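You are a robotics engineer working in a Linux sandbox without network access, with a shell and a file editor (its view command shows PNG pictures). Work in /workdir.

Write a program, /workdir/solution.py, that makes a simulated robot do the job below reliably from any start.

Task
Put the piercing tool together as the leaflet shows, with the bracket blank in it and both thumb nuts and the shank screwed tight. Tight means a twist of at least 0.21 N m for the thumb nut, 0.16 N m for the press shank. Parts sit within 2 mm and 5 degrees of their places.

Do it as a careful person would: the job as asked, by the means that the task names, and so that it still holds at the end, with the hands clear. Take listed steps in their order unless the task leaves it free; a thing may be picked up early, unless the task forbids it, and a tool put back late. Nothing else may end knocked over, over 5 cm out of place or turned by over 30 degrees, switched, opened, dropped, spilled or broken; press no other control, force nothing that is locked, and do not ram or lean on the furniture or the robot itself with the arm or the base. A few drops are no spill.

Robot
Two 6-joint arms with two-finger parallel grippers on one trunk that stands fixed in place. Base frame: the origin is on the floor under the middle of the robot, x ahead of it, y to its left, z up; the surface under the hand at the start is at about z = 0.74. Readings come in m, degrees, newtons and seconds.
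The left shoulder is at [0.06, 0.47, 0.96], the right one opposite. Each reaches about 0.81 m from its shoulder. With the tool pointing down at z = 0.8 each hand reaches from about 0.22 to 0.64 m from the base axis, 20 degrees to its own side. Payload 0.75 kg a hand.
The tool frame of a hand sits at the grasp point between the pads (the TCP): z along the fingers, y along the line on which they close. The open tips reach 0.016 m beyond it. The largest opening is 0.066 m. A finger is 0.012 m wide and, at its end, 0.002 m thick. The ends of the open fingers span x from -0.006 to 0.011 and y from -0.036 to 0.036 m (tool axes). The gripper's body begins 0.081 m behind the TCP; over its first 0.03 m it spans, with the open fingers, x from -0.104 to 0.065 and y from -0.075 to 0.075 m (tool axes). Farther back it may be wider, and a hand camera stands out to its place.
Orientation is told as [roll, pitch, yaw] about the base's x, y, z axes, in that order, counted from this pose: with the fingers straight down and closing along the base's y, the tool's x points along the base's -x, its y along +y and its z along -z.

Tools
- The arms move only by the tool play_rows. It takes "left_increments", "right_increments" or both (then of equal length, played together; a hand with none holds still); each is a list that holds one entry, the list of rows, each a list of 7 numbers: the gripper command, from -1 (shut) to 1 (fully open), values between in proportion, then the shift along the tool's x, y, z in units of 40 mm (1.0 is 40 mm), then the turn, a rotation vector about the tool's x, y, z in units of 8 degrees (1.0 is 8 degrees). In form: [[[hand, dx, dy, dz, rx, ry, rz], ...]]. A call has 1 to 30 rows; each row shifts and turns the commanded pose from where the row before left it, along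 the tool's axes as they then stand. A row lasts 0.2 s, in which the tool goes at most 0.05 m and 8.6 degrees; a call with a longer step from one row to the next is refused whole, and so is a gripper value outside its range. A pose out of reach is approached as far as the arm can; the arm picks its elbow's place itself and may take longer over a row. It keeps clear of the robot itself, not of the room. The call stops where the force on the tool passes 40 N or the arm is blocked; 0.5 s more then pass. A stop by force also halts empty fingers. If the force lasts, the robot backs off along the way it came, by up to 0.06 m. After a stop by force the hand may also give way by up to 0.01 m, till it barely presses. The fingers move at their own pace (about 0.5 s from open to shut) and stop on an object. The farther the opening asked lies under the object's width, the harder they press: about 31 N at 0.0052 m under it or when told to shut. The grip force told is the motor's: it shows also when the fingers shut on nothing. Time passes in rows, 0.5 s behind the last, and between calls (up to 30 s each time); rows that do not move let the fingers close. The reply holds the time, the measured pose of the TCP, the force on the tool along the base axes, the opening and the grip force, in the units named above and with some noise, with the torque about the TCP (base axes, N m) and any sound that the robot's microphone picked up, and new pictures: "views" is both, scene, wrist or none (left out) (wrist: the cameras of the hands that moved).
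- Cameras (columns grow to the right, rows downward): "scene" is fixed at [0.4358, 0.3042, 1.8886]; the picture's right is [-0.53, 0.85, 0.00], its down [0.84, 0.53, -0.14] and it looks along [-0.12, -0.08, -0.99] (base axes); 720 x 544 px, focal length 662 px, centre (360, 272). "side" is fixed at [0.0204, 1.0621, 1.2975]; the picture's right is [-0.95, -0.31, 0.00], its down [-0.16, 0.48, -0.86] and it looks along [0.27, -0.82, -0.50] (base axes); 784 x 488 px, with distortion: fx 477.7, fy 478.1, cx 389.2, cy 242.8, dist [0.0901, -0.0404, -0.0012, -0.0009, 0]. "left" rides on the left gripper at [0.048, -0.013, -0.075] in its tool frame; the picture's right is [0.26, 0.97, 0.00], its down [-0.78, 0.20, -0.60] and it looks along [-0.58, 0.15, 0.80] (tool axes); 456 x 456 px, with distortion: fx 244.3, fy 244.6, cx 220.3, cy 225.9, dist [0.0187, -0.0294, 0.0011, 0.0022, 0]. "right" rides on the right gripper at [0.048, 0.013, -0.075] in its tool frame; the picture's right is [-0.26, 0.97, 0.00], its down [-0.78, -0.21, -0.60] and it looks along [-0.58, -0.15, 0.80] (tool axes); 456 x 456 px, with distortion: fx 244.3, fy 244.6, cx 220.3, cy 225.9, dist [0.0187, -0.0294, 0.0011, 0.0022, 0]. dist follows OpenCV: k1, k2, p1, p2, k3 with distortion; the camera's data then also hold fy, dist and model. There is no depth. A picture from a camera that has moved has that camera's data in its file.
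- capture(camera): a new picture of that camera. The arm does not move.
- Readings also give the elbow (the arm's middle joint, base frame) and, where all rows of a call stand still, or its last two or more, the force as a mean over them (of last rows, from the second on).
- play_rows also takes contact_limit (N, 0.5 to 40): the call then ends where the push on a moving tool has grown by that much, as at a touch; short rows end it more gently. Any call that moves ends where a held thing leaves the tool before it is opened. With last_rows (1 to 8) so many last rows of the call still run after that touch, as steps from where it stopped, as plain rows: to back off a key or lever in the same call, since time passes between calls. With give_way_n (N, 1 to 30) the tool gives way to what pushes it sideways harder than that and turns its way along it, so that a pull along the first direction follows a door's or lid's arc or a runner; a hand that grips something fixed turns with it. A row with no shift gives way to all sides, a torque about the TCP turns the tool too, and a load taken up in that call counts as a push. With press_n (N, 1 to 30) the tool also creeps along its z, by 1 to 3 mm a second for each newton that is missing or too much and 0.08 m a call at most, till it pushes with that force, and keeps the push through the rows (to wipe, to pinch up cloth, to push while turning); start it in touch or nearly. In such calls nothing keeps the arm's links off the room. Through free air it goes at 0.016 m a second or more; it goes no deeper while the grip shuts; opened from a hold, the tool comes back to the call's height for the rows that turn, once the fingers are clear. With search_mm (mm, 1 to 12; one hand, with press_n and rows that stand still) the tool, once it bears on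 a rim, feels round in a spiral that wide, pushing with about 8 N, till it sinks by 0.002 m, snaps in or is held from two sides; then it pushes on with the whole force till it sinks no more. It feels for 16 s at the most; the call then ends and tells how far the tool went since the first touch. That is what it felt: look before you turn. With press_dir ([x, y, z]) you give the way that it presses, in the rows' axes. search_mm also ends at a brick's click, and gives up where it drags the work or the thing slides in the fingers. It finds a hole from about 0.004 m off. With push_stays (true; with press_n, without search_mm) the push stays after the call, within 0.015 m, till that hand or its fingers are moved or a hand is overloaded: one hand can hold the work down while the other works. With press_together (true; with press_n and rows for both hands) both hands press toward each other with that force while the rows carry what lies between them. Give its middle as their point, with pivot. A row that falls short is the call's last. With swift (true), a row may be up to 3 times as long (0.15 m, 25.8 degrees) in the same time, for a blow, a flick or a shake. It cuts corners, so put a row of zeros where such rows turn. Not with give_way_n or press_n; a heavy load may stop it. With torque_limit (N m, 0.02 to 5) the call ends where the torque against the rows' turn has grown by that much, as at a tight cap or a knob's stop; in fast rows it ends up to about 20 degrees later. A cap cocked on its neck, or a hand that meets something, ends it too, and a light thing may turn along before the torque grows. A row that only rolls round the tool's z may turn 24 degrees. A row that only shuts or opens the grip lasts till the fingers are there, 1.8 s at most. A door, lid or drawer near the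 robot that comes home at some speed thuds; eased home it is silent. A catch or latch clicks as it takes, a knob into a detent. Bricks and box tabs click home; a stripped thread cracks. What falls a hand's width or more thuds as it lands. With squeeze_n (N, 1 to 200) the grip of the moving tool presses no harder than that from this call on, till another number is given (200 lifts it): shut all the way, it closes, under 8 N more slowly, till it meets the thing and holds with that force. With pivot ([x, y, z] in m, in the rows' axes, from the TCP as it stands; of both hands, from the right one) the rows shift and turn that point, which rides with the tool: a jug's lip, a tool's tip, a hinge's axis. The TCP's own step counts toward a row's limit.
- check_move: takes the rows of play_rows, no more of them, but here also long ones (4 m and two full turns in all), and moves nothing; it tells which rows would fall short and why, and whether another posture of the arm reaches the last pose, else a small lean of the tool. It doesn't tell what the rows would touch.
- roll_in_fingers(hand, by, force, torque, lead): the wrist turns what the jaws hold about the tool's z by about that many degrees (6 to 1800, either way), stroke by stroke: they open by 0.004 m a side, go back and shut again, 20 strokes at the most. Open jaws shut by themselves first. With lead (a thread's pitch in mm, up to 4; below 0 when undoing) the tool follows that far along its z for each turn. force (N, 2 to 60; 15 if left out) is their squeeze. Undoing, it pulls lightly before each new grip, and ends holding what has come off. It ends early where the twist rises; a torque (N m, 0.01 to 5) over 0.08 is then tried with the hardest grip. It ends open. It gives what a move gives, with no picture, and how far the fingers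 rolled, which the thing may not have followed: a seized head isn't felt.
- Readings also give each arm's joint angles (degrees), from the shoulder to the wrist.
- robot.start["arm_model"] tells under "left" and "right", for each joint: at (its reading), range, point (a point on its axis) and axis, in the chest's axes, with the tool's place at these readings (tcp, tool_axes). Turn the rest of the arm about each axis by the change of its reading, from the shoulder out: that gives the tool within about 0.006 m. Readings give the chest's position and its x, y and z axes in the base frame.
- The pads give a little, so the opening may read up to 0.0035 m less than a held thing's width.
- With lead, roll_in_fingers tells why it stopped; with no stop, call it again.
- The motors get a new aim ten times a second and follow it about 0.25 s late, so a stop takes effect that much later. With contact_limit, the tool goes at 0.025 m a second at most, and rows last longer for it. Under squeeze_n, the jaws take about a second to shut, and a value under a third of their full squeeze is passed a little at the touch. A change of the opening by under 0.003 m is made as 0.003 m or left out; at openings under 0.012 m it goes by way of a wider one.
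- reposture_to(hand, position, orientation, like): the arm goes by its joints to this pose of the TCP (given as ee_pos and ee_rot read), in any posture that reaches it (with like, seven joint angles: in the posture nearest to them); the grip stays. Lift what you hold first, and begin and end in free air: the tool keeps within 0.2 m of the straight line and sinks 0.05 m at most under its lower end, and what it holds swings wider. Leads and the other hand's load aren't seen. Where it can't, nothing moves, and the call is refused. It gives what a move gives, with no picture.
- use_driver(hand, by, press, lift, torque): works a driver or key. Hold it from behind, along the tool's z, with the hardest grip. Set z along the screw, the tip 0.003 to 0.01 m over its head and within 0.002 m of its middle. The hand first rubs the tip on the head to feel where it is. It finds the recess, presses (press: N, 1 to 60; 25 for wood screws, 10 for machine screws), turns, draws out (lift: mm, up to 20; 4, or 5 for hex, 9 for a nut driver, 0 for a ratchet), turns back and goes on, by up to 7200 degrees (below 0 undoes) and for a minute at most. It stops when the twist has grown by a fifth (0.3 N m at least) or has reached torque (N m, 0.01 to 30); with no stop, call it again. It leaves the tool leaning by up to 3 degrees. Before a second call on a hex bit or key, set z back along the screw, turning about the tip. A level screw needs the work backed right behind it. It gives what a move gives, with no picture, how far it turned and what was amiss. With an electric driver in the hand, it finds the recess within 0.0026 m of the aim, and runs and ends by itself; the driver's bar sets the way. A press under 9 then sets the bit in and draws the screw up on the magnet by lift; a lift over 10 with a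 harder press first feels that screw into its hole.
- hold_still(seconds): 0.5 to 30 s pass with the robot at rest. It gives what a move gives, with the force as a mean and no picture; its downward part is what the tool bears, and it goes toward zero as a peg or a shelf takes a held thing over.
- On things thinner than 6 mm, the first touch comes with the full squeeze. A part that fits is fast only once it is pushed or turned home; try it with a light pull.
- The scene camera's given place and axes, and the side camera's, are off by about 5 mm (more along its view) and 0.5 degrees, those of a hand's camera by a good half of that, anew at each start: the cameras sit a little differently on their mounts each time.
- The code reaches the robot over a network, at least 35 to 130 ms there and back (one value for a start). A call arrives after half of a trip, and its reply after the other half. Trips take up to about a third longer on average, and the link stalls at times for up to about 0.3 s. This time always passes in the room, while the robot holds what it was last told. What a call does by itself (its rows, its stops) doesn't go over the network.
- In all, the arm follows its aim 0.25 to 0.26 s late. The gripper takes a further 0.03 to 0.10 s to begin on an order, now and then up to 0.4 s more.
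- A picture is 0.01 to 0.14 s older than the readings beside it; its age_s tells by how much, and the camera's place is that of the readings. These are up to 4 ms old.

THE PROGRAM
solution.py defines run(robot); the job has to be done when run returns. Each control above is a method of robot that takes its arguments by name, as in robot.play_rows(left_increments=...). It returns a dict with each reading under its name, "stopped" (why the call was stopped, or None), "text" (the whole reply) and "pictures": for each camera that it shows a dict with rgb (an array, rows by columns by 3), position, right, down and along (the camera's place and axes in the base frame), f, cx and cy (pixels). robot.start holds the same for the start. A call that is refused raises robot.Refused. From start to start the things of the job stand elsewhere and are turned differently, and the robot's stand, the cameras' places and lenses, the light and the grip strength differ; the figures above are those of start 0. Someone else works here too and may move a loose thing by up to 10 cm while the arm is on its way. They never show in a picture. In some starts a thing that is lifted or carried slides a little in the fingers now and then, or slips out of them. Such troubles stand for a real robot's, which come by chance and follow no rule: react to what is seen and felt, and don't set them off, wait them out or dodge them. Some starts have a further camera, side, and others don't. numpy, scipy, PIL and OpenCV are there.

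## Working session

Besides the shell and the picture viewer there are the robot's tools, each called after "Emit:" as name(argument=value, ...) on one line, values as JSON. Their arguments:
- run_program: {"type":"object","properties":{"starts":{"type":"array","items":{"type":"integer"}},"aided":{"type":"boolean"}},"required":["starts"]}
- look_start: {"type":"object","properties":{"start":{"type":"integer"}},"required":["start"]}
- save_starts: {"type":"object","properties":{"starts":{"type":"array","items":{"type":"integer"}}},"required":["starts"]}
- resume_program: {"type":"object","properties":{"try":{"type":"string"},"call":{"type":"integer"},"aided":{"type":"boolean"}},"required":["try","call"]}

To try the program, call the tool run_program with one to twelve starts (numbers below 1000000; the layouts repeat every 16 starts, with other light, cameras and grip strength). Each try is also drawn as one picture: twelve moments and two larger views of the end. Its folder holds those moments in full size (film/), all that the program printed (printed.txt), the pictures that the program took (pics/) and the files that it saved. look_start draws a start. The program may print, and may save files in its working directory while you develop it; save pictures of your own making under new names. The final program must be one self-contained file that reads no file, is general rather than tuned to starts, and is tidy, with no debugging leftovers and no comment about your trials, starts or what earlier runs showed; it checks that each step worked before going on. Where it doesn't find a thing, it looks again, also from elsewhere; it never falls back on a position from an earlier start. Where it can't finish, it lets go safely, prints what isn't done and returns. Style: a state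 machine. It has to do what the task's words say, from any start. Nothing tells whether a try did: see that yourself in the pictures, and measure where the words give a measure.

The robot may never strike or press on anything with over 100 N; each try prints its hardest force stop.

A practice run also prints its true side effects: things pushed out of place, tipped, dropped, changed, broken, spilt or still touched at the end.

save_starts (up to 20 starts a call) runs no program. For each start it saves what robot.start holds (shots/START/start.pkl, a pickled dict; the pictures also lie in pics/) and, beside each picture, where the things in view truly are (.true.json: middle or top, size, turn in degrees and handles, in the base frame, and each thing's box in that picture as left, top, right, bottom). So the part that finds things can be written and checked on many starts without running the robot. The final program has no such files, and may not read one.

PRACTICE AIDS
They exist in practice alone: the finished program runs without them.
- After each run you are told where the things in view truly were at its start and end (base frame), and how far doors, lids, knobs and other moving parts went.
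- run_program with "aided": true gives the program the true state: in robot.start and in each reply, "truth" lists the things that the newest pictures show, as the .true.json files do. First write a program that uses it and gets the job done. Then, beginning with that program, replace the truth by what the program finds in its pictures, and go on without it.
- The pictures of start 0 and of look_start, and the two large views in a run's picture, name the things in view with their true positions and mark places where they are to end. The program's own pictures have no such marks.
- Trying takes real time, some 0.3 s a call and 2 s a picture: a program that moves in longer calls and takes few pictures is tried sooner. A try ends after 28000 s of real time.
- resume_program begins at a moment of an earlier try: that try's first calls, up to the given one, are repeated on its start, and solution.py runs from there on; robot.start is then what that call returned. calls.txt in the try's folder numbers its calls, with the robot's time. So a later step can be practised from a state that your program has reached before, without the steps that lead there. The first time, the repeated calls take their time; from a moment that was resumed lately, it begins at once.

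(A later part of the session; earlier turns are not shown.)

```bash
cd /workdir && cat src/s60_bench.py src/s44_belief.py src/s47_hand.py
```

```text
# ------------------------------------------------------------------ what is on the table

WALL = Shape(500).box(0, 100, -1500, 1500, 0, 1500)
WORK_AREA = ((MAP_POINTS[..., 0] > 0.19) & (MAP_POINTS[..., 0] < 0.74) & (MAP_POINTS[..., 1] > -0.44)
             & (MAP_POINTS[..., 1] < 0.72))


class Thing(Frame):
    def __init__(self, room, kind, rest, place, shift, turn):
        super().__init__(room, np.eye(4), np.zeros((6, 6)))
        self.kind = kind
        self.lay(room, rest, place, shift, turn)

    def lay(self, room, rest, place, shift, turn):
        """It rests on the table, within about shift (mm) and turn (degrees) of the place."""
        T = rest.at(*place)
        spread = spread_of(np.array([shift, shift, 0.15]), np.array([0.05, 0.05, turn if rest.period else 0]))
        self.put(room, T, carried_spread(lever(T[:3, 3] - [*place[:2], TABLE]), spread))
        self.rest, self.examined = rest, False

    @property
    def place(self):
        return self.rest.place_of(self.pose)

    @property
    def middle(self):
        return carry(self.pose, self.kind.shape.middle)

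    def doubt(self, other):
        """The standard deviation of its position relative to another frame."""
        return np.sqrt(np.trace(carried_spread(self.seen_from(other)[1][:3], self.belief.spread)))


class View:
    """A picture with the camera that took it; it holds as long as that camera stays where it is."""

    def __init__(self, bench, camera, picture):
        self.bench, self.belief, self.camera, self.picture = bench, bench.belief, camera, picture
        self.hand = camera.parent if isinstance(camera.parent, Hand) else None
        self.fingers = [(finger_shape(self.hand.opening), self.hand.pose, 1.5 * MM)] if self.hand else []

    def _hiding(self, bodies):
        def hidden(points):
            found = np.zeros(len(points), bool)
            for shape, T, margin in bodies:
                change = inverse(T) @ camera
                ahead = np.nonzero(~found)[0]
                found[ahead] = shape.hides(carry(change, points[ahead]), change[:3, 3], margin)
            return found

        camera = self.camera.pose
        return hidden

    def _in_front_of(self, thing):
        """The bodies that may hide a part of the thing."""
        eye, bodies = self.camera.pose[:3, 3], self.fingers + self.bench.robot_bodies(self.hand)
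        ray = thing.middle - eye
        for other in self.bench.things:
            way = other.middle - eye
            apart = length(way - ray * np.clip(way @ ray / (ray @ ray), 0, 1))
            if other is not thing and apart < other.kind.shape.radius + thing.kind.shape.radius:
                bodies.append((other.kind.shape, other.pose, -0.7 * MM))
        return bodies

    def fit(self, thing, jump=0, stand_in_for=None):
        """The thing's outline, sought as far away as it is in doubt or may have jumped (in its parent's axes)."""
        expected, rows = thing.seen_from(self.camera)
        turned = axes_change(self.camera.pose[:3, :3].T @ thing.parent.pose[:3, :3])
        spread = carried_spread(rows, self.belief.spread) + thing.kind.roughness
        wide = spread + carried_spread(turned, jump + np.zeros((6, 6)))
        outline = fit_outline(self.picture, thing.kind.shape, expected, wide, self._hiding(self._in_front_of(stand_in_for or thing)))
        if outline:
            outline.jumped = self._evidence(outline, wide) - self._evidence(outline, spread) > 4
        return outline

    @staticmethod
    def _evidence(outline, spread):
        mix = np.eye(6) + spread @ outline.information
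        return 0.5 * (outline.pull @ np.linalg.solve(mix, spread @ outline.pull) - np.linalg.slogdet(mix)[1])

    def _accept(self, frame, outline, roughness):
        blur = np.linalg.inv(np.eye(6) + outline.information @ roughness)
        self.belief.update(frame.seen_from(self.camera)[1], blur @ outline.information, blur @ outline.pull)

    def observe(self, thing, jump=0):
        """Improves the belief by this sight of the thing: True if it was seen, False if missed, None if out of view."""
        outline = self.fit(thing, jump)
        if outline is None:
            return None
        if outline.share < thing.kind.least_share:
            return False
        if outline.jumped:
            thing.loosen(jump)
        self._accept(thing, outline, thing.kind.roughness)
        return True

    def observe_fingers(self):
        """Learns how the camera sits on the hand."""
        fingers, roughness = Frame(self.hand, np.eye(4), np.zeros((6, 6))), spread_of(0.15, 0.1)
        expected, rows = fingers.seen_from(self.camera)
        outline = fit_outline(self.picture, self.fingers[0][0], expected,
                              carried_spread(rows, self.belief.spread) + roughness, self._hiding([]))
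        if outline and outline.share > 0.5:
            self._accept(fingers, outline, roughness)
        self.belief.remove(fingers)


class Bench:
    """All that the program knows: the hands, the things and the bare parts of the table."""

    def __init__(self, robot):
        self.robot, self.belief = robot, Belief()
        self.room = Room(self.belief)
        self.hands = [Hand(robot, side, self.belief) for side in SIDES]
        self.scene_camera = Frame(self.room, Picture(robot.start["pictures"]["scene"]).told_pose, spread_of(6, 0.5))
        self.things = []
        self.top = np.zeros(MAP_SIZE, bool)
        self.unseen = WORK_AREA.copy()
        self.strange = np.zeros(MAP_SIZE, bool)

    def first(self, kind):
        return next((thing for thing in self.things if thing.kind is kind), None)

    def fitted(self, kind):
        base = self.first(BASE)
        return base if kind is BASE else next(thing for thing in self.things if thing.kind is kind and thing.parent is base)

    def seat_of(self, step):
        base = self.first(BASE)
        host = next((thing for thing in self.things if thing.kind is step.host and thing.parent is base), None)
        return host.pose @ step.seat if host else base.pose @ step.place

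    def loose(self):
        return [thing for thing in self.things if thing.parent is self.room and thing.kind not in (BASE, LEAFLET)]

    def forget(self, thing):
        self.things.remove(thing)
        self.belief.remove(thing)

    def robot_bodies(self, but=None):
        return [(TRUNK, np.eye(4), 8 * MM)] + [(arm_shape(hand.side, hand.true_joints), np.eye(4), 8 * MM)
                                               for hand in self.hands if hand is not but]

    def obstacles(self, but=None, steps=()):
        """What a hand has to keep clear of, now or when those steps are done too."""
        far_edge = MAP_POINTS[self.top][:, 0].max(initial=0.66)
        bodies = [(TRUNK, np.eye(4), 0.0), (WALL, pose(p=(far_edge, 0, 0)), 0.0)]
        bodies += [(step.kind.shape, self.first(BASE).pose @ step.place, 0.0) for step in steps]
        for thing in self.things:
            if thing is not but and not isinstance(thing.parent, Hand):
                margin = 10 * MM if thing.kind is LEAFLET else 2 * MM if thing in self.loose() else 0.0
                bodies.append((thing.kind.shape, thing.pose, margin))
        return Obstacles(bodies)

    def note_touch(self, thing, host, gap):
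        """The held thing is felt to rest on the host, though it was believed to be gap over it."""
        information = np.array([[1 / (0.5 * MM) ** 2]])
        self.belief.update(thing.seen_from(host)[1][2:3], information, -gap * information[0])

    def look(self, hand):
        return View(self, hand.camera, hand.capture())

    def look_from_above(self):
        return View(self, self.scene_camera, Picture(self.robot.capture(camera="scene")["pictures"]["scene"]))

    def survey(self, view):
        """Forgets the loose things that are seen to be gone and notes what else the view shows on the table."""
        loose = self.loose()
        screens = self.robot_bodies(view.hand) + [(shape, T, 12 * MM) for shape, T, _ in view.fingers]
        screens += [(thing.kind.shape, thing.pose, 14 * MM if thing.kind is LEAFLET else 4 * MM)
                    for thing in self.things if thing not in loose]
        table = TableView(view.picture, view.camera.pose, screens)
        free = table.known.copy()
        for thing in loose:
            shape, reach = thing.kind.shape, 4 * MM + 2 * thing.doubt(view.camera)
            if table.shows(shape, thing.pose) and table.bare(shape, thing.pose, reach):
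                self.forget(thing)
            else:
                free &= ~table.silhouette(shape, thing.pose, reach)
        once = [kind for kind in (BASE, LEAFLET) if self.first(kind)]
        for find in table.search([kind for kind in KINDS if kind not in once], free):
            self._note(find, table)
            free &= ~table.silhouette(find.kind.shape, find.pose, 8 * MM)
        self.top |= table.top
        self.unseen &= ~table.in_sight
        self.strange = np.where(table.known, free & (table.matter > 0.5), self.strange)

    def _note(self, find, table):
        kind, (x, y, yaw) = find.kind, find.place
        if kind in TWINS:
            kind = TOP_PLATE if table.lightness(kind.shape, find.pose) > 0.18 else PUNCH_PLATE
        if kind is BASE:
            yaw = wrapped(yaw + 90 * DEG, np.pi) - 90 * DEG
        shift = 12 if kind in (BASE, LEAFLET) else 3.5
        turn = np.clip(2.5 * MM / kind.shape.radius / DEG, 2, 7)
        self.things.append(Thing(self.room, kind, kind.rests[find.kind.rests.index(find.rest)], (x, y, yaw), shift, turn))

    def examine(self, view, thing):
        """Tells a loose thing from its twin and its two ends apart; returns whether it was seen where expected."""
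        x, y, yaw = thing.place
        guesses = [(thing.kind, thing.rest, yaw)]
        if thing.rest.period > np.pi:
            guesses.append((thing.kind, thing.rest, yaw + np.pi))
        if thing.kind in TWINS:
            guesses.append((TWINS[thing.kind], TWINS[thing.kind].rests[0], yaw))
        if len(guesses) > 1 and not thing.examined:
            merits = []
            for kind, rest, turned in guesses:
                rival = Thing(self.room, kind, rest, (x, y, turned), 4, 5)
                outline = view.fit(rival, stand_in_for=thing)
                merits.append(outline.merit if outline else -1)
                self.belief.remove(rival)
            if np.argmax(merits) > 0:
                thing.kind, rest, yaw = guesses[np.argmax(merits)]
                thing.lay(self.room, rest, (x, y, yaw), 4, 5)
        thing.examined = bool(view.observe(thing, spread_of(np.array([4, 4, 0]), np.array([0, 0, 4 * (thing.rest.period > 0)]))))
        return thing.examined


# ------------------------------------------------------------------ what is believed about poses

class Belief:
    """A Kalman filter over the arms' errors, the cameras' mounts and the things' poses."""

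    def __init__(self):
        self.members = []
        self.spread = np.zeros((0, 0))

    def _slot(self, member):
        start = sum(other.size for other in self.members[:self.members.index(member)])
        return slice(start, start + member.size)

    def add(self, member, spread):
        self.members.append(member)
        self.spread = linalg.block_diag(self.spread, spread)

    def remove(self, member):
        slot = self._slot(member)
        self.spread = np.delete(np.delete(self.spread, slot, 0), slot, 1)
        self.members.remove(member)

    def rows_of(self, member):
        return np.eye(member.size, len(self.spread), self._slot(member).start)

    def redefine(self, member, rows, noise):
        """From now on the member's error is what rows make of all errors, with some noise."""
        slot, shared = self._slot(member), rows @ self.spread
        self.spread[slot], self.spread[:, slot] = shared, shared.T
        self.spread[slot, slot] = shared @ rows.T + noise

    def update(self, rows, information, pull):
        shared = self.spread @ rows.T
        gain = shared @ np.linalg.inv(np.eye(len(rows)) + information @ rows @ shared)
        self.spread -= gain @ information @ shared.T
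        self.spread = (self.spread + self.spread.T) / 2
        step = gain @ pull
        for member in self.members:
            member.correct(step[self._slot(member)])


class Room:
    """The robot's base frame."""

    def __init__(self, belief):
        self.belief, self.pose = belief, np.eye(4)

    def rows(self):
        return np.zeros((6, len(self.belief.spread)))


class Frame:
    """A pose that is fixed to a parent; rows() tells how it depends on the belief's errors."""
    size = 6

    def __init__(self, parent, local, spread):
        self.belief, self.parent, self.local = parent.belief, parent, local
        self.belief.add(self, spread)

    @property
    def pose(self):
        return self.parent.pose @ self.local

    def rows(self):
        R = self.parent.pose[:3, :3]
        return lever(R @ self.local[:3, 3]) @ self.parent.rows() + axes_change(R) @ self.belief.rows_of(self)

    def correct(self, step):
        self.local = nudged(self.local, step)

    def seen_from(self, other):
        T, C = self.pose, other.pose
        return inverse(C) @ T, axes_change(C[:3, :3].T) @ (self.rows() - lever(T[:3, 3] - C[:3, 3]) @ other.rows())

    def attach(self, parent):
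        """Keeps its pose and goes with another parent from now on."""
        local, rows = self.seen_from(parent)
        self.belief.redefine(self, rows, 0)
        self.parent, self.local = parent, local

    def put(self, parent, local, spread):
        self.belief.redefine(self, 0 * self.belief.rows_of(self), spread)
        self.parent, self.local = parent, local

    def loosen(self, spread):
        self.belief.redefine(self, self.belief.rows_of(self), spread)


# ------------------------------------------------------------------ where a hand truly is

JOINT_ERRORS = np.array([0.8, 1.2, 2.0, 2.0, 3.0, 2.5]) * DEG
JOINT_GIVE = np.array([0.0, 0.1, 0.15, 0.5, 0.5, 0.0]) * DEG  # for each N m
DRIFT, DRIFT_RANGE = spread_of(0.8, 0.25), 0.08


class Hand(Arm):
    """An arm with its errors: an offset and some give in each joint, and a drift that changes along the way."""
    size = 18

    def __init__(self, robot, side, belief):
        self.belief, self.errors = belief, np.zeros(18)
        self.read_pose = None
        belief.add(self, linalg.block_diag(np.diag(JOINT_ERRORS ** 2), np.diag(JOINT_GIVE ** 2), DRIFT))
        super().__init__(robot, side)
        mount = inverse(self.read_pose) @ Picture(robot.start["pictures"][side]).told_pose
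        self.camera = Frame(self, mount, spread_of(2.5, 0.3))
        self.held = None

    def note(self, reply):
        super().note(reply)
        before, self.read_pose = self.read_pose, tool_at(self.side, self.joints)
        if before is not None:
            step = between(before, self.read_pose)
            self.forget_drift(length(step[:3]) + 0.1 * length(step[3:]))

    def forget_drift(self, way):
        kept = np.concatenate([np.ones(12), np.full(6, np.exp(-way / DRIFT_RANGE))])
        self.belief.redefine(self, kept[:, None] * self.belief.rows_of(self),
                             linalg.block_diag(np.zeros((12, 12)), (1 - kept[-1] ** 2) * DRIFT))
        self.correct((kept - 1) * self.errors)

    def correct(self, step):
        self.errors = self.errors + step
        self.__dict__.pop("pose", None)

    def joint_errors(self, q):
        return self.errors[:6] + self.errors[6:12] * gravity_load(self.side, q)

    @property
    def true_joints(self):
        return self.joints + self.joint_errors(self.joints)

    def pose(self):
        return nudged(tool_at(self.side, self.true_joints), self.errors[12:])

    def rows(self):
        J = jacobian(self.side, self.true_joints)
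        return np.hstack([J, J * gravity_load(self.side, self.joints), np.eye(6)]) @ self.belief.rows_of(self)

    @property
    def business_end(self):
        """The point of the tool's frame that meets things first: the foot of what it holds, or the fingertips."""
        return self.held.local[:3, 3] if self.held else np.array([PAD_MIDDLE, 0, TIPS])

    def hold(self, thing):
        self.held, self.payload = thing, thing.kind.weight if thing else 0.0

    def reading_at(self, T):
        """The joints' readings at which the tool truly is at T."""
        q = joints_for(self.side, nudged(T, -self.errors[12:]))
        return q - self.joint_errors(q)

    def line_to(self, T, point):
        """The readings along the straight way of the tool to T, where the point of its frame has to be right."""
        step = between(self.pose, T)
        if length(step[:3]) < 14 * MM and length(step[3:]) < 4 * DEG:
            return [self._short_step(step, point)]
        count = int(length(step[:3]) / (8 * MM) + length(step[3:]) / (3 * DEG)) + 1
        return [self.reading_at(nudged(self.pose, step * (k + 1) / count)) for k in range(count)]

    def _short_step(self, step, point):
        """Leaves a big joint at rest, above all one that would have to turn back, where a slight lean makes up for it."""
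        scale = lever(self.pose[:3, :3] @ point) / np.array([[0.2 * MM] * 2 + [0.9 * MM] + [0.5 * DEG] * 2 + [0.2 * DEG]]).T
        J, wanted, rivals = scale @ jacobian(self.side, self.true_joints), scale @ step, []
        for used in np.ndindex(2, 2, 2):
            used = np.array(used + (1, 1, 1))
            change = used * np.linalg.solve((J * used).T @ (J * used) + np.eye(6) / (20 * DEG) ** 2, (J * used).T @ wanted)
            cost = length(J @ change - wanted) ** 2 + 0.4 * used.sum() + 1.5 * (change * self.heading < 0)[:3].sum()
            rivals.append((cost, self.joints + change))
        return min(rivals, key=lambda rival: rival[0])[1]
```

```bash
cd /workdir && cat src/s65_plan.py src/s70_moves.py
```

```text
# ------------------------------------------------------------------ planning how a part gets to its seat

LOOK_RISE, HOVER = 45 * MM, 8 * MM
COST_OF_A_STOP, STEEPEST = 4.0, 56 * DEG


def spins(kind, upright):
    """The turns about its own axis that leave a part as it is, and its y axis level."""
    angles = np.arange(0, 360, 15) if kind.round and upright else [0] if kind.period > np.pi else [0, 180]
    return np.array([pose(rot_z(angle * DEG)) for angle in angles])


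def skewed(tools, point, angle):
    """The tool poses, turned about the vertical through that point of theirs."""
    turned = pose(rot_z(angle)) @ tools
    turned[..., :3, 3] += (tools - turned)[..., :3, :] @ [*point, 1]
    return turned


def posture_costs(side, tools, rise, payload=0.0):
    """What it costs the arm to be at the tool poses and to rise from there."""
    q = joints_for(side, tools)
    cost = strain(q) + strain(joints_for(side, raised(tools, rise)))
    cost += 3 * np.clip(shoulder_load(q, payload) - LIFTING_LIMIT + 0.7, 0, None) ** 2
    slant = np.arccos(np.clip(-tools[..., 2, 2], -1, 1))
    cost += (slant / (32 * DEG)) ** 2 + (np.maximum(slant - STEEPEST, 0) / (1.5 * DEG)) ** 2
    return np.where(slant > STEEPEST + 8 * DEG, np.inf, cost)


def holding_costs(side, tools, rise, payload, obstacles, opening, least=0.5 * MM):
    cost = posture_costs(side, tools, rise, payload)
    possible = np.isfinite(cost)
    if possible.any():
        cost[possible] += obstacles.crowding(side, opening, tools[possible], least)
    return cost


def aiming_costs(side, tools):
    """An arm that is stretched out is unsteady, and a camera that looks flat misjudges how far away things are."""
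    bend = joints_for(side, tools)[..., 2] - ELBOW_STRAIGHT
    steepness = np.maximum(-tools[..., 2, :3] @ [-0.5, 0, 0.87], 0.3)
    return 0.25 / np.sin(np.clip(bend, 5 * DEG, 90 * DEG)) ** 2 + 0.5 * (1 / steepness ** 2 - 1)


class Leg:
    """One carry: the hand takes the part, turned by spin, at a grasp of the grip; to its seat, or to a stop (rest, place) on the table."""

    def __init__(self, thing, hand, spin, skew, grip, grasp, stop, cost):
        self.thing, self.hand, self.spin, self.skew, self.grip, self.grasp = thing, hand, spin, skew, grip, grasp
        self.stop, self.cost = stop, cost
        self.origin = thing.rest, thing.place

    @property
    def tool(self):
        """The tool's pose on the part where that lies."""
        return skewed(self.thing.pose @ self.spin @ self.grasp, self.grip.pad, self.skew)

    @property
    def pivoted(self):
        """Whether the part has turned so far in the fingers that it needs a new grip."""
        return length(between(self.thing.local @ self.grasp, np.eye(4))[3:]) > 12 * DEG

    @property
    def hold(self):
        """The tool's pose on the part when that rests on the table, which lays a pivoted part flat again."""
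        return self.grasp if self.pivoted else inverse(self.thing.local)


class Planner:
    """Finds the cheapest way of a loose part to a step's seat, if need be with stops on the table for a new grip.

    The earlier steps are those that are still to be done before this one. A hold is a hand with one grasp.
    """

    def __init__(self, bench, thing, step, failures=(), earlier=()):
        self.bench, self.thing, self.step, self.kind, self.failures = bench, thing, step, thing.kind, failures
        self.obstacles = bench.obstacles(thing)
        self.later_obstacles = bench.obstacles(thing, earlier) if earlier else self.obstacles

    def table_costs(self, side, tools, grip, obstacles=None):
        return holding_costs(side, tools, LOOK_RISE, self.kind.weight, obstacles or self.obstacles, grip.to_take)

    def _spins(self, rest):
        return spins(self.kind, rest is self.kind.rests[0])

    def _for_each_hold(self, costs_of, grips=None):
        return np.concatenate([costs_of(side, grip) for side in SIDES for grip in grips or self.kind.grips])

    def seat_costs(self, side, grip, grasps, least_gap=1 * MM):
        """For each grasp and each turn of the part on its seat."""
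        step = self.step
        tools = raised(self.bench.seat_of(step) @ spins(self.kind, True) @ grasps[:, None], step.drop)
        rise = step.entry + HOVER - step.drop
        cost = holding_costs(side, tools, rise, self.kind.weight, self.later_obstacles, grip.to_let_go, least_gap)
        cost += aiming_costs(side, raised(tools, step.entry - step.drop))
        along_base = tools[..., :3, 0] @ self.bench.first(BASE).pose[:3, 0]
        if self.kind is BUSH:  # the camera belongs over the die's block, which only the fingers' steeper flank clears
            cost[along_base * step.seat[0, 3] > 0] = np.inf
            cost += (tilt_of(tools) / (12 * DEG)) ** 2
        elif self.kind.round:  # looking along the base, the camera cannot tell how far along it the hand is
            cost += 1.5 * along_base ** 2
        if step.torque:
            cost = sum(np.roll(cost, spins_on, 1) for spins_on in (-2, 0, 2)) / 3
            cost += 4 * (tilt_of(tools) > 1 * DEG) + (joints_for(side, tools)[..., 5] + np.pi) / (2 * np.pi)
        return cost + (tilt_of(tools) / (32 * DEG)) ** 2

    def _ways_to_take(self):
        """The part's spins as it lies, each also with the hand askew, which the shutting fingers then set right."""
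        skews = (0, 14 * DEG, -14 * DEG) if self.thing.rest.period and self.kind.weight < 2 else (0,)
        return [(spin, skew) for skew in skews for spin in self._spins(self.thing.rest)]

    def _taking_costs(self, obstacles, grips=None):
        """For each hold and each way to take the part."""
        def costs_of(side, grip):
            tools = np.stack([skewed(self.thing.pose @ spin @ grip.tools, grip.pad, skew) for spin, skew in ways], 1)
            costs = self.table_costs(side, tools, grip, obstacles) + 3 * (grip is not self.kind.grip)
            costs += [4 * bool(skew) for _, skew in ways]
            for failed in self.failures:
                alike = np.einsum("...ij,ij->...", tools[..., :3, :3], failed[:3, :3]) > 1 + 2 * np.cos(20 * DEG)
                costs += 1.5 * (alike & (np.linalg.norm(tools[..., :3, 3] - failed[:3, 3], axis=-1) < 40 * MM))
            return costs

        ways = self._ways_to_take()
        return self._for_each_hold(costs_of, grips)

    def _stops(self):
        """The rests and places where the part has room on bare table, and what each costs."""
        clear = cv2.erode((self.bench.top & ~self.bench.unseen).astype(np.uint8), disc(24 * MM)) > 0
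        strange = cv2.morphologyEx(self.bench.strange.astype(np.uint8), cv2.MORPH_OPEN, disc(4 * MM))
        clear &= cv2.dilate(strange, disc(14 * MM)) == 0
        spots = [(x, y) for x in np.arange(0.215, 0.56, 0.022) for y in np.arange(-0.2, 0.46, 0.022)]
        stops, costs = [], []
        for rest in self.kind.rests[self.kind is PUNCH:2 if self.kind in (PUNCH, SHANK) else 1]:
            places = [(x, y, yaw) for x, y in spots for yaw in np.arange(0, rest.period + 1e-9, rest.period / 12 or 1)[:12]]
            points = carry_all(np.array([rest.at(*place) for place in places]), part_points(self.kind.shape)[::2])
            cells = np.round((points[..., :2] - MAP_CORNER) / CELL).astype(int)
            on_table = np.nonzero(clear[cells[..., 0], cells[..., 1]].all(1))[0]
            gaps = self.obstacles.gaps(points[on_table]).min(1) if len(on_table) else []
            for k, gap in zip(on_table, gaps):
                if gap > 6 * MM:
                    stops.append((rest, places[k]))
                    failed = sum(length(tool[:2, 3] - places[k][:2]) < 50 * MM for tool in self.failures)
                    costs.append(COST_OF_A_STOP + 1.5 * (1 - gap / FAR_ENOUGH) ** 2 + failed)
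        return stops, np.array(costs)

    def _holds_at(self, stops, costs_of):
        """What each hold costs at each of the stops, which have one rest."""
        poses = np.array([rest.at(*place) for rest, place in stops])[:, None] @ self._spins(stops[0][0])
        return self._for_each_hold(lambda side, grip: costs_of(side, poses @ grip.tools[:, None, None], grip).min(2)).T

    def _by_way_of_stops(self, taking, seating, at_once):
        """The costs of finishing from each hold, and the first stop on the best way; None where that goes at once to the seat."""
        stops, stop_costs = self._stops()
        if not stops:
            return at_once, None
        groups = [[stop for stop in stops if stop[0] is rest] for rest in self.kind.rests]
        holds = np.vstack([self._holds_at(group, lambda side, tools, _: posture_costs(side, tools, LOOK_RISE, self.kind.weight))
                           for group in groups if group])
        checked = set()
        while True:
            finishing, choices = seating, []
            for straight in (seating, at_once):
                leaving = holds + finishing
                through = holds + (leaving.min(1) + stop_costs)[:, None]
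                choices.append((np.where(through.min(0) < straight, through.argmin(0), -1), leaving))
                finishing = np.minimum(straight, through.min(0))
            hold, way = (taking + finishing).argmin(), []
            for first_stops, leaving in reversed(choices):
                if first_stops[hold] < 0:
                    break
                way.append(first_stops[hold])
                hold = leaving[way[-1]].argmin()
            if checked.issuperset(way) or np.isinf((taking + finishing).min()):
                return finishing, stops[way[0]] if way else None
            for k in set(way) - checked:
                holds[k] = self._holds_at([stops[k]], functools.partial(self.table_costs, obstacles=self.later_obstacles))[0]
                checked.add(k)

    def way_out(self, leg):
        """A stop that is cheap to reach for the part in the hand; if there is none, the place where it was taken."""
        stops, costs = self._stops()
        for k, (rest, place) in enumerate(stops):
            costs[k] += posture_costs(leg.hand.side, rest.at(*place) @ self._spins(rest) @ leg.hold, LOOK_RISE, self.kind.weight).min()
        for k in np.argsort(costs)[:200]:
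            if np.isfinite(self.stop_pose(leg, stops[k])[0]):
                return stops[k]
        return leg.origin

    def stop_pose(self, leg, stop):
        """What it costs to set down the held part at a stop, and the part's pose there."""
        rest, place = stop
        poses = rest.at(*place) @ self._spins(rest)
        costs = self.table_costs(leg.hand.side, raised(poses @ leg.hold, 3 * MM), leg.grip)
        return costs.min(), poses[costs.argmin()]

    def _cheapest_leg(self, by_way, finishing, stop, grips):
        costs = by_way.min(1) + finishing
        best = costs.argmin()
        if np.isinf(costs[best]):
            return None
        hand, grip, grasp = [(hand, grip, grasp) for hand in self.bench.hands for grip in grips for grasp in grip.tools][best]
        return Leg(self.thing, hand, *self._ways_to_take()[by_way[best].argmin()], grip, grasp, stop, costs[best])

    def _first_leg(self, by_way, early):
        seating = self._for_each_hold(lambda side, grip: self.seat_costs(side, grip, grip.tools).min(1) if grip.fits
                                      else np.full(len(grip.tools), np.inf))
        taking, finishing, stop = by_way.min(1), seating + (np.inf if early else 0), None
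        if (taking + finishing).min() > taking.min() + seating.min() + COST_OF_A_STOP:
            finishing, stop = self._by_way_of_stops(taking, seating, finishing)
        return self._cheapest_leg(by_way, finishing, stop, self.kind.grips)

    def first_leg(self):
        """The first carry of the cheapest way, else a grip by which to draw the part nearer; None if there is neither."""
        leg, ends = self._first_leg(self._taking_costs(self.obstacles), False), [self.kind.ends]
        if leg is None and self.kind.ends:
            return self._cheapest_leg(self._taking_costs(self.obstacles, ends), 20.0, None, ends)
        return leg

    def early_leg(self):
        """A carry to a stop now, if the earlier steps would bar the way to the part where it lies; else None."""
        later = self._taking_costs(self.later_obstacles)
        if later.min() < 2.5:
            return None
        now = self._taking_costs(self.obstacles)
        if later.min() <= now.min() + 1.5:
            return None
        early, late = self._first_leg(now, True), self._first_leg(later, False)
        return early if early and (late is None or early.cost < late.cost - 1) else None


# ------------------------------------------------------------------ moving a hand

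class Trouble(Exception):
    """Something did not go as it should."""


class Route:
    """Finds a way for a hand and what it holds through free air: straight up, across and straight down."""
    ROOMY = 22 * MM

    def __init__(self, bench, hand):
        self.hand, self.obstacles = hand, bench.obstacles()
        self.points = hand_points(hand.side, hand.opening)[0]
        if hand.held:
            self.points = np.vstack([self.points, carry(hand.held.local, part_points(hand.held.kind.shape))])

    def gaps(self, tools):
        """How far the hand stays from the known things, and from the height of things that may have been moved."""
        points = carry_all(tools, self.points)
        gaps = np.minimum(self.obstacles.gaps(points), points[..., 2] - TABLE - 20 * MM).min(1)
        return np.minimum(gaps, room_by_trunk(self.hand.side, tools) + 8 * MM)

    def _column(self, T, extra):
        """The joints from T straight up till there is room, and extra beyond that, as far as the arm reaches."""
        tools = np.array([raised(T, height) for height in np.arange(0, 0.3, 0.01)])
        joints = joints_for(self.hand.side, tools)
        within_reach = np.append(np.isfinite(strain(joints[1:])), False).argmin()
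        roomy = np.append(self.gaps(tools) >= self.ROOMY, True).argmax()
        return joints[:min(within_reach, roomy + int(extra / 0.01)) + 1]

    def rise(self):
        """Takes the hand straight up till there is room."""
        column = self._column(self.hand.pose, 0)[1:]
        if len(column):
            self.hand.follow([q - self.hand.joint_errors(q) for q in column], 10 * MM)

    def _across(self, first, last, pull):
        """From first to last by way of postures that are drawn in towards the shoulder by that share."""
        drawn_in = [q + pull * np.array([0, -5 * DEG - q[1], 100 * DEG - q[2], -q[3], 80 * DEG - q[4], 0]) for q in (first, last)]
        corners = [first, *drawn_in, last]
        return np.vstack([first] + [np.linspace(a, b, int(np.abs(b - a).max() / (2 * DEG)) + 2)[1:] for a, b in zip(corners, corners[1:])])

    def to(self, T):
        """The readings along the best way to the tool pose T."""
        hand, best = self.hand, (np.inf, None)
        utmost = np.clip(joints_for(hand.side, T), LOWEST_JOINTS - 2 * DEG, HIGHEST_JOINTS + 2 * DEG)
        if length(between(tool_at(hand.side, utmost), T)[:3]) > 3 * MM:
            raise Trouble("the " + hand.side + " hand cannot reach there")
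        for extra in (0, 0.04, 0.1):
            up, down = self._column(hand.pose, extra), self._column(T, extra)[::-1]
            up[0] = hand.true_joints
            for pull in (0, 0.2, 0.5, 1):
                across = self._across(up[-1], down[0], pull)
                tools = np.array([tool_at(hand.side, q) for q in across])
                gaps, way = self.gaps(tools), np.linalg.norm(np.diff(tools[:, :3, 3], axis=0), axis=1)
                cost = 0.01 * (len(up) + len(down)) + (way + 0.002) @ (1 + 60 * np.clip(1 - gaps[1:] / self.ROOMY, 0, 1) ** 2)
                if cost < best[0] and gaps.min() >= min(11 * MM, gaps[0], gaps[-1]) - 3 * MM:
                    best = cost, np.vstack([up, across, down])
        if best[1] is None:
            raise Trouble("no free way for the " + hand.side + " hand")
        return np.array([q - hand.joint_errors(q) for q in best[1][1:-1]] + [hand.reading_at(T)])


def travel(bench, hand, T):
    stopped = hand.follow(Route(bench, hand).to(T))
    if stopped:
        raise Trouble(stopped)


def glide(hand, T, pace=15 * MM):
    stopped = hand.follow(hand.line_to(T, hand.business_end), pace)
    if stopped:
        raise Trouble(stopped)


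def miss(hand, T):
    """How far the hand's business end is from where it would be with the tool at T."""
    return carry(T, hand.business_end) - carry(hand.pose, hand.business_end)


def settle(hand, T, tolerance, slack=1.5 * MM, tries=5):
    """Goes to T again until the hand is within the tolerance sideways and within the slack of its height."""
    for _ in range(tries):
        off = miss(hand, T)
        if length(off[:2]) < tolerance and abs(off[2]) < slack and length(between(hand.pose, T)[3:]) < 1.5 * DEG:
            return True
        glide(hand, T)
    return False


def lower(hand, T, stride, push):
    """Goes down to T in strides, unless something holds the hand up with about that push; returns the way left."""
    bias, lag = hand.bias, push * hand.softness()
    due = left = -miss(hand, T)[2]
    while left > 0.9 * MM and left - due < lag:
        due = max(due - stride, min(due - 1.5 * MM, 0), left - lag - stride / 2)
        glide(hand, raised(T, due), stride / 2.5)
        hand.bias, left = bias, -miss(hand, T)[2]
    return left


def comes_up(hand, pull):
    """Whether the hand rises with what it holds under about that pull."""
    bias, start = hand.bias, hand.pose
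    for height in np.arange(2 * MM, pull * hand.softness() + 3.6 * MM, 1.5 * MM):
        glide(hand, raised(start, height))
        hand.bias = bias
        if hand.pose[2, 3] - start[2, 3] > 2.5 * MM:
            return True
    hand.relax()
    return False


def drag_nearer(bench, hand, limit):
    """Draws the held part along the table, by the freest way, to where its load on the shoulder is within the limit."""
    route, inward, rivals = Route(bench, hand), (SHOULDER[hand.side] - hand.pose[:3, 3]) * [1, 1, 0], []
    for turn in np.arange(-60, 61, 15) * DEG:
        way = rot_z(turn) @ inward / length(inward)
        tools = np.array([shifted(hand.pose, distance * way) for distance in np.arange(0, 0.15, 0.005)])
        count = np.append(shoulder_load(joints_for(hand.side, tools[:-1]), hand.payload) < limit, True).argmax() + 1
        gap = route.obstacles.gaps(carry_all(tools[count // 3:count], route.points)).min()
        rivals.append((min(gap, 12 * MM) - count * 0.2 * MM, tools[count - 1]))
    hand.payload = 0.5 * hand.held.kind.weight
    glide(hand, max(rivals, key=lambda rival: rival[0])[1], 6 * MM)
    hand.hold(hand.held)


def room_to_turn(bench, hand, tool_at_angle, thing):
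    """The angles between which the open hand may turn to and fro round the thing without touching anything."""
    tools = np.array([tool_at_angle(angle) for angle in np.arange(-34, 35) * 10 * DEG])
    q = joints_for(hand.side, tools)
    q = q - hand.joint_errors(q[34])
    free = (np.minimum(q - LOWEST_JOINTS, HIGHEST_JOINTS - q).min(1) > 3 * DEG) & (q[:, 2] > min(32 * DEG, q[34, 2] - 3 * DEG))
    free &= shoulder_load(q, 0) < max(LIFTING_LIMIT, shoulder_load(q[34], 0) + 0.1)
    points = hand_points(hand.side, thing.kind.grip.to_take)[0]
    free[free] = bench.obstacles(but=thing).gaps(carry_all(tools[free], points[points[:, 2] < 0])).min(1) > 6 * MM
    return -10 * DEG * np.append(free[33::-1], False).argmin(), 10 * DEG * np.append(free[35:], False).argmin()


def likeliest_hole(misses):
    """Where to aim next, as a shift from the believed seat, when the part has met the rim at those shifts."""
    grid = np.arange(-3, 3.01, 0.25) * MM
    shifts = np.stack(np.meshgrid(grid, grid, [0]), -1).reshape(-1, 3)
    chance = (1 + (shifts ** 2).sum(1) / (1.2 * MM) ** 2) ** -2
    for missed in misses:
        chance *= 1 - 0.7 * np.exp(-((shifts - missed)[:, :2] ** 2).sum(1) / (0.8 * MM) ** 2)
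    return shifts[chance.argmax()]


def park(bench, hand):
    end = 1 if hand.side == "left" else -1
    T = pose(rot_z(end * 90 * DEG) @ TOOL_DOWN, (0.06, end * 0.72, 1.04))
    if length(miss(hand, T)) > 40 * MM:
        travel(bench, hand, T)
    if not hand.aim_known:
        hand.reset_aim()


def viewpoint(bench, hand, point, distance, shunned, slant):
    """A tool pose, unlike the shunned ones, from which the camera sees the point past the fingers at about that slant."""
    mount = hand.camera.local
    sight = mount[:3, :3] @ [0, -0.37, 0.93]
    tools, costs = [], []
    for yaw in np.arange(0, 360, 15) * DEG:
        for pitch in np.array([-45, -30, -15, 0, 15, 30]) * DEG:
            R = rot_z(yaw) @ rot_y(pitch) @ TOOL_DOWN
            for stretch in (1, 1.25, 1.5):
                tools.append(pose(R, point - R @ (mount[:3, 3] + stretch * distance * sight)))
                costs.append(3 * (stretch - 1) + 2 * (1 + 3 * slant) * (np.arccos(-(R @ sight)[2]) - slant) ** 2)
    tools = np.array(tools)
    costs = costs + posture_costs(hand.side, tools, 10 * MM)
    for other in shunned:
        costs += 4 * np.exp(2 * (np.einsum("nij,ij->n", tools[:, :3, :3], other[:3, :3]) - 3))
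    possible = np.nonzero(np.isfinite(costs))[0]
    if len(possible):
        possible = possible[Route(bench, hand).gaps(tools[possible]) > 20 * MM]
    return tools[possible[costs[possible].argmin()]] if len(possible) else None
```

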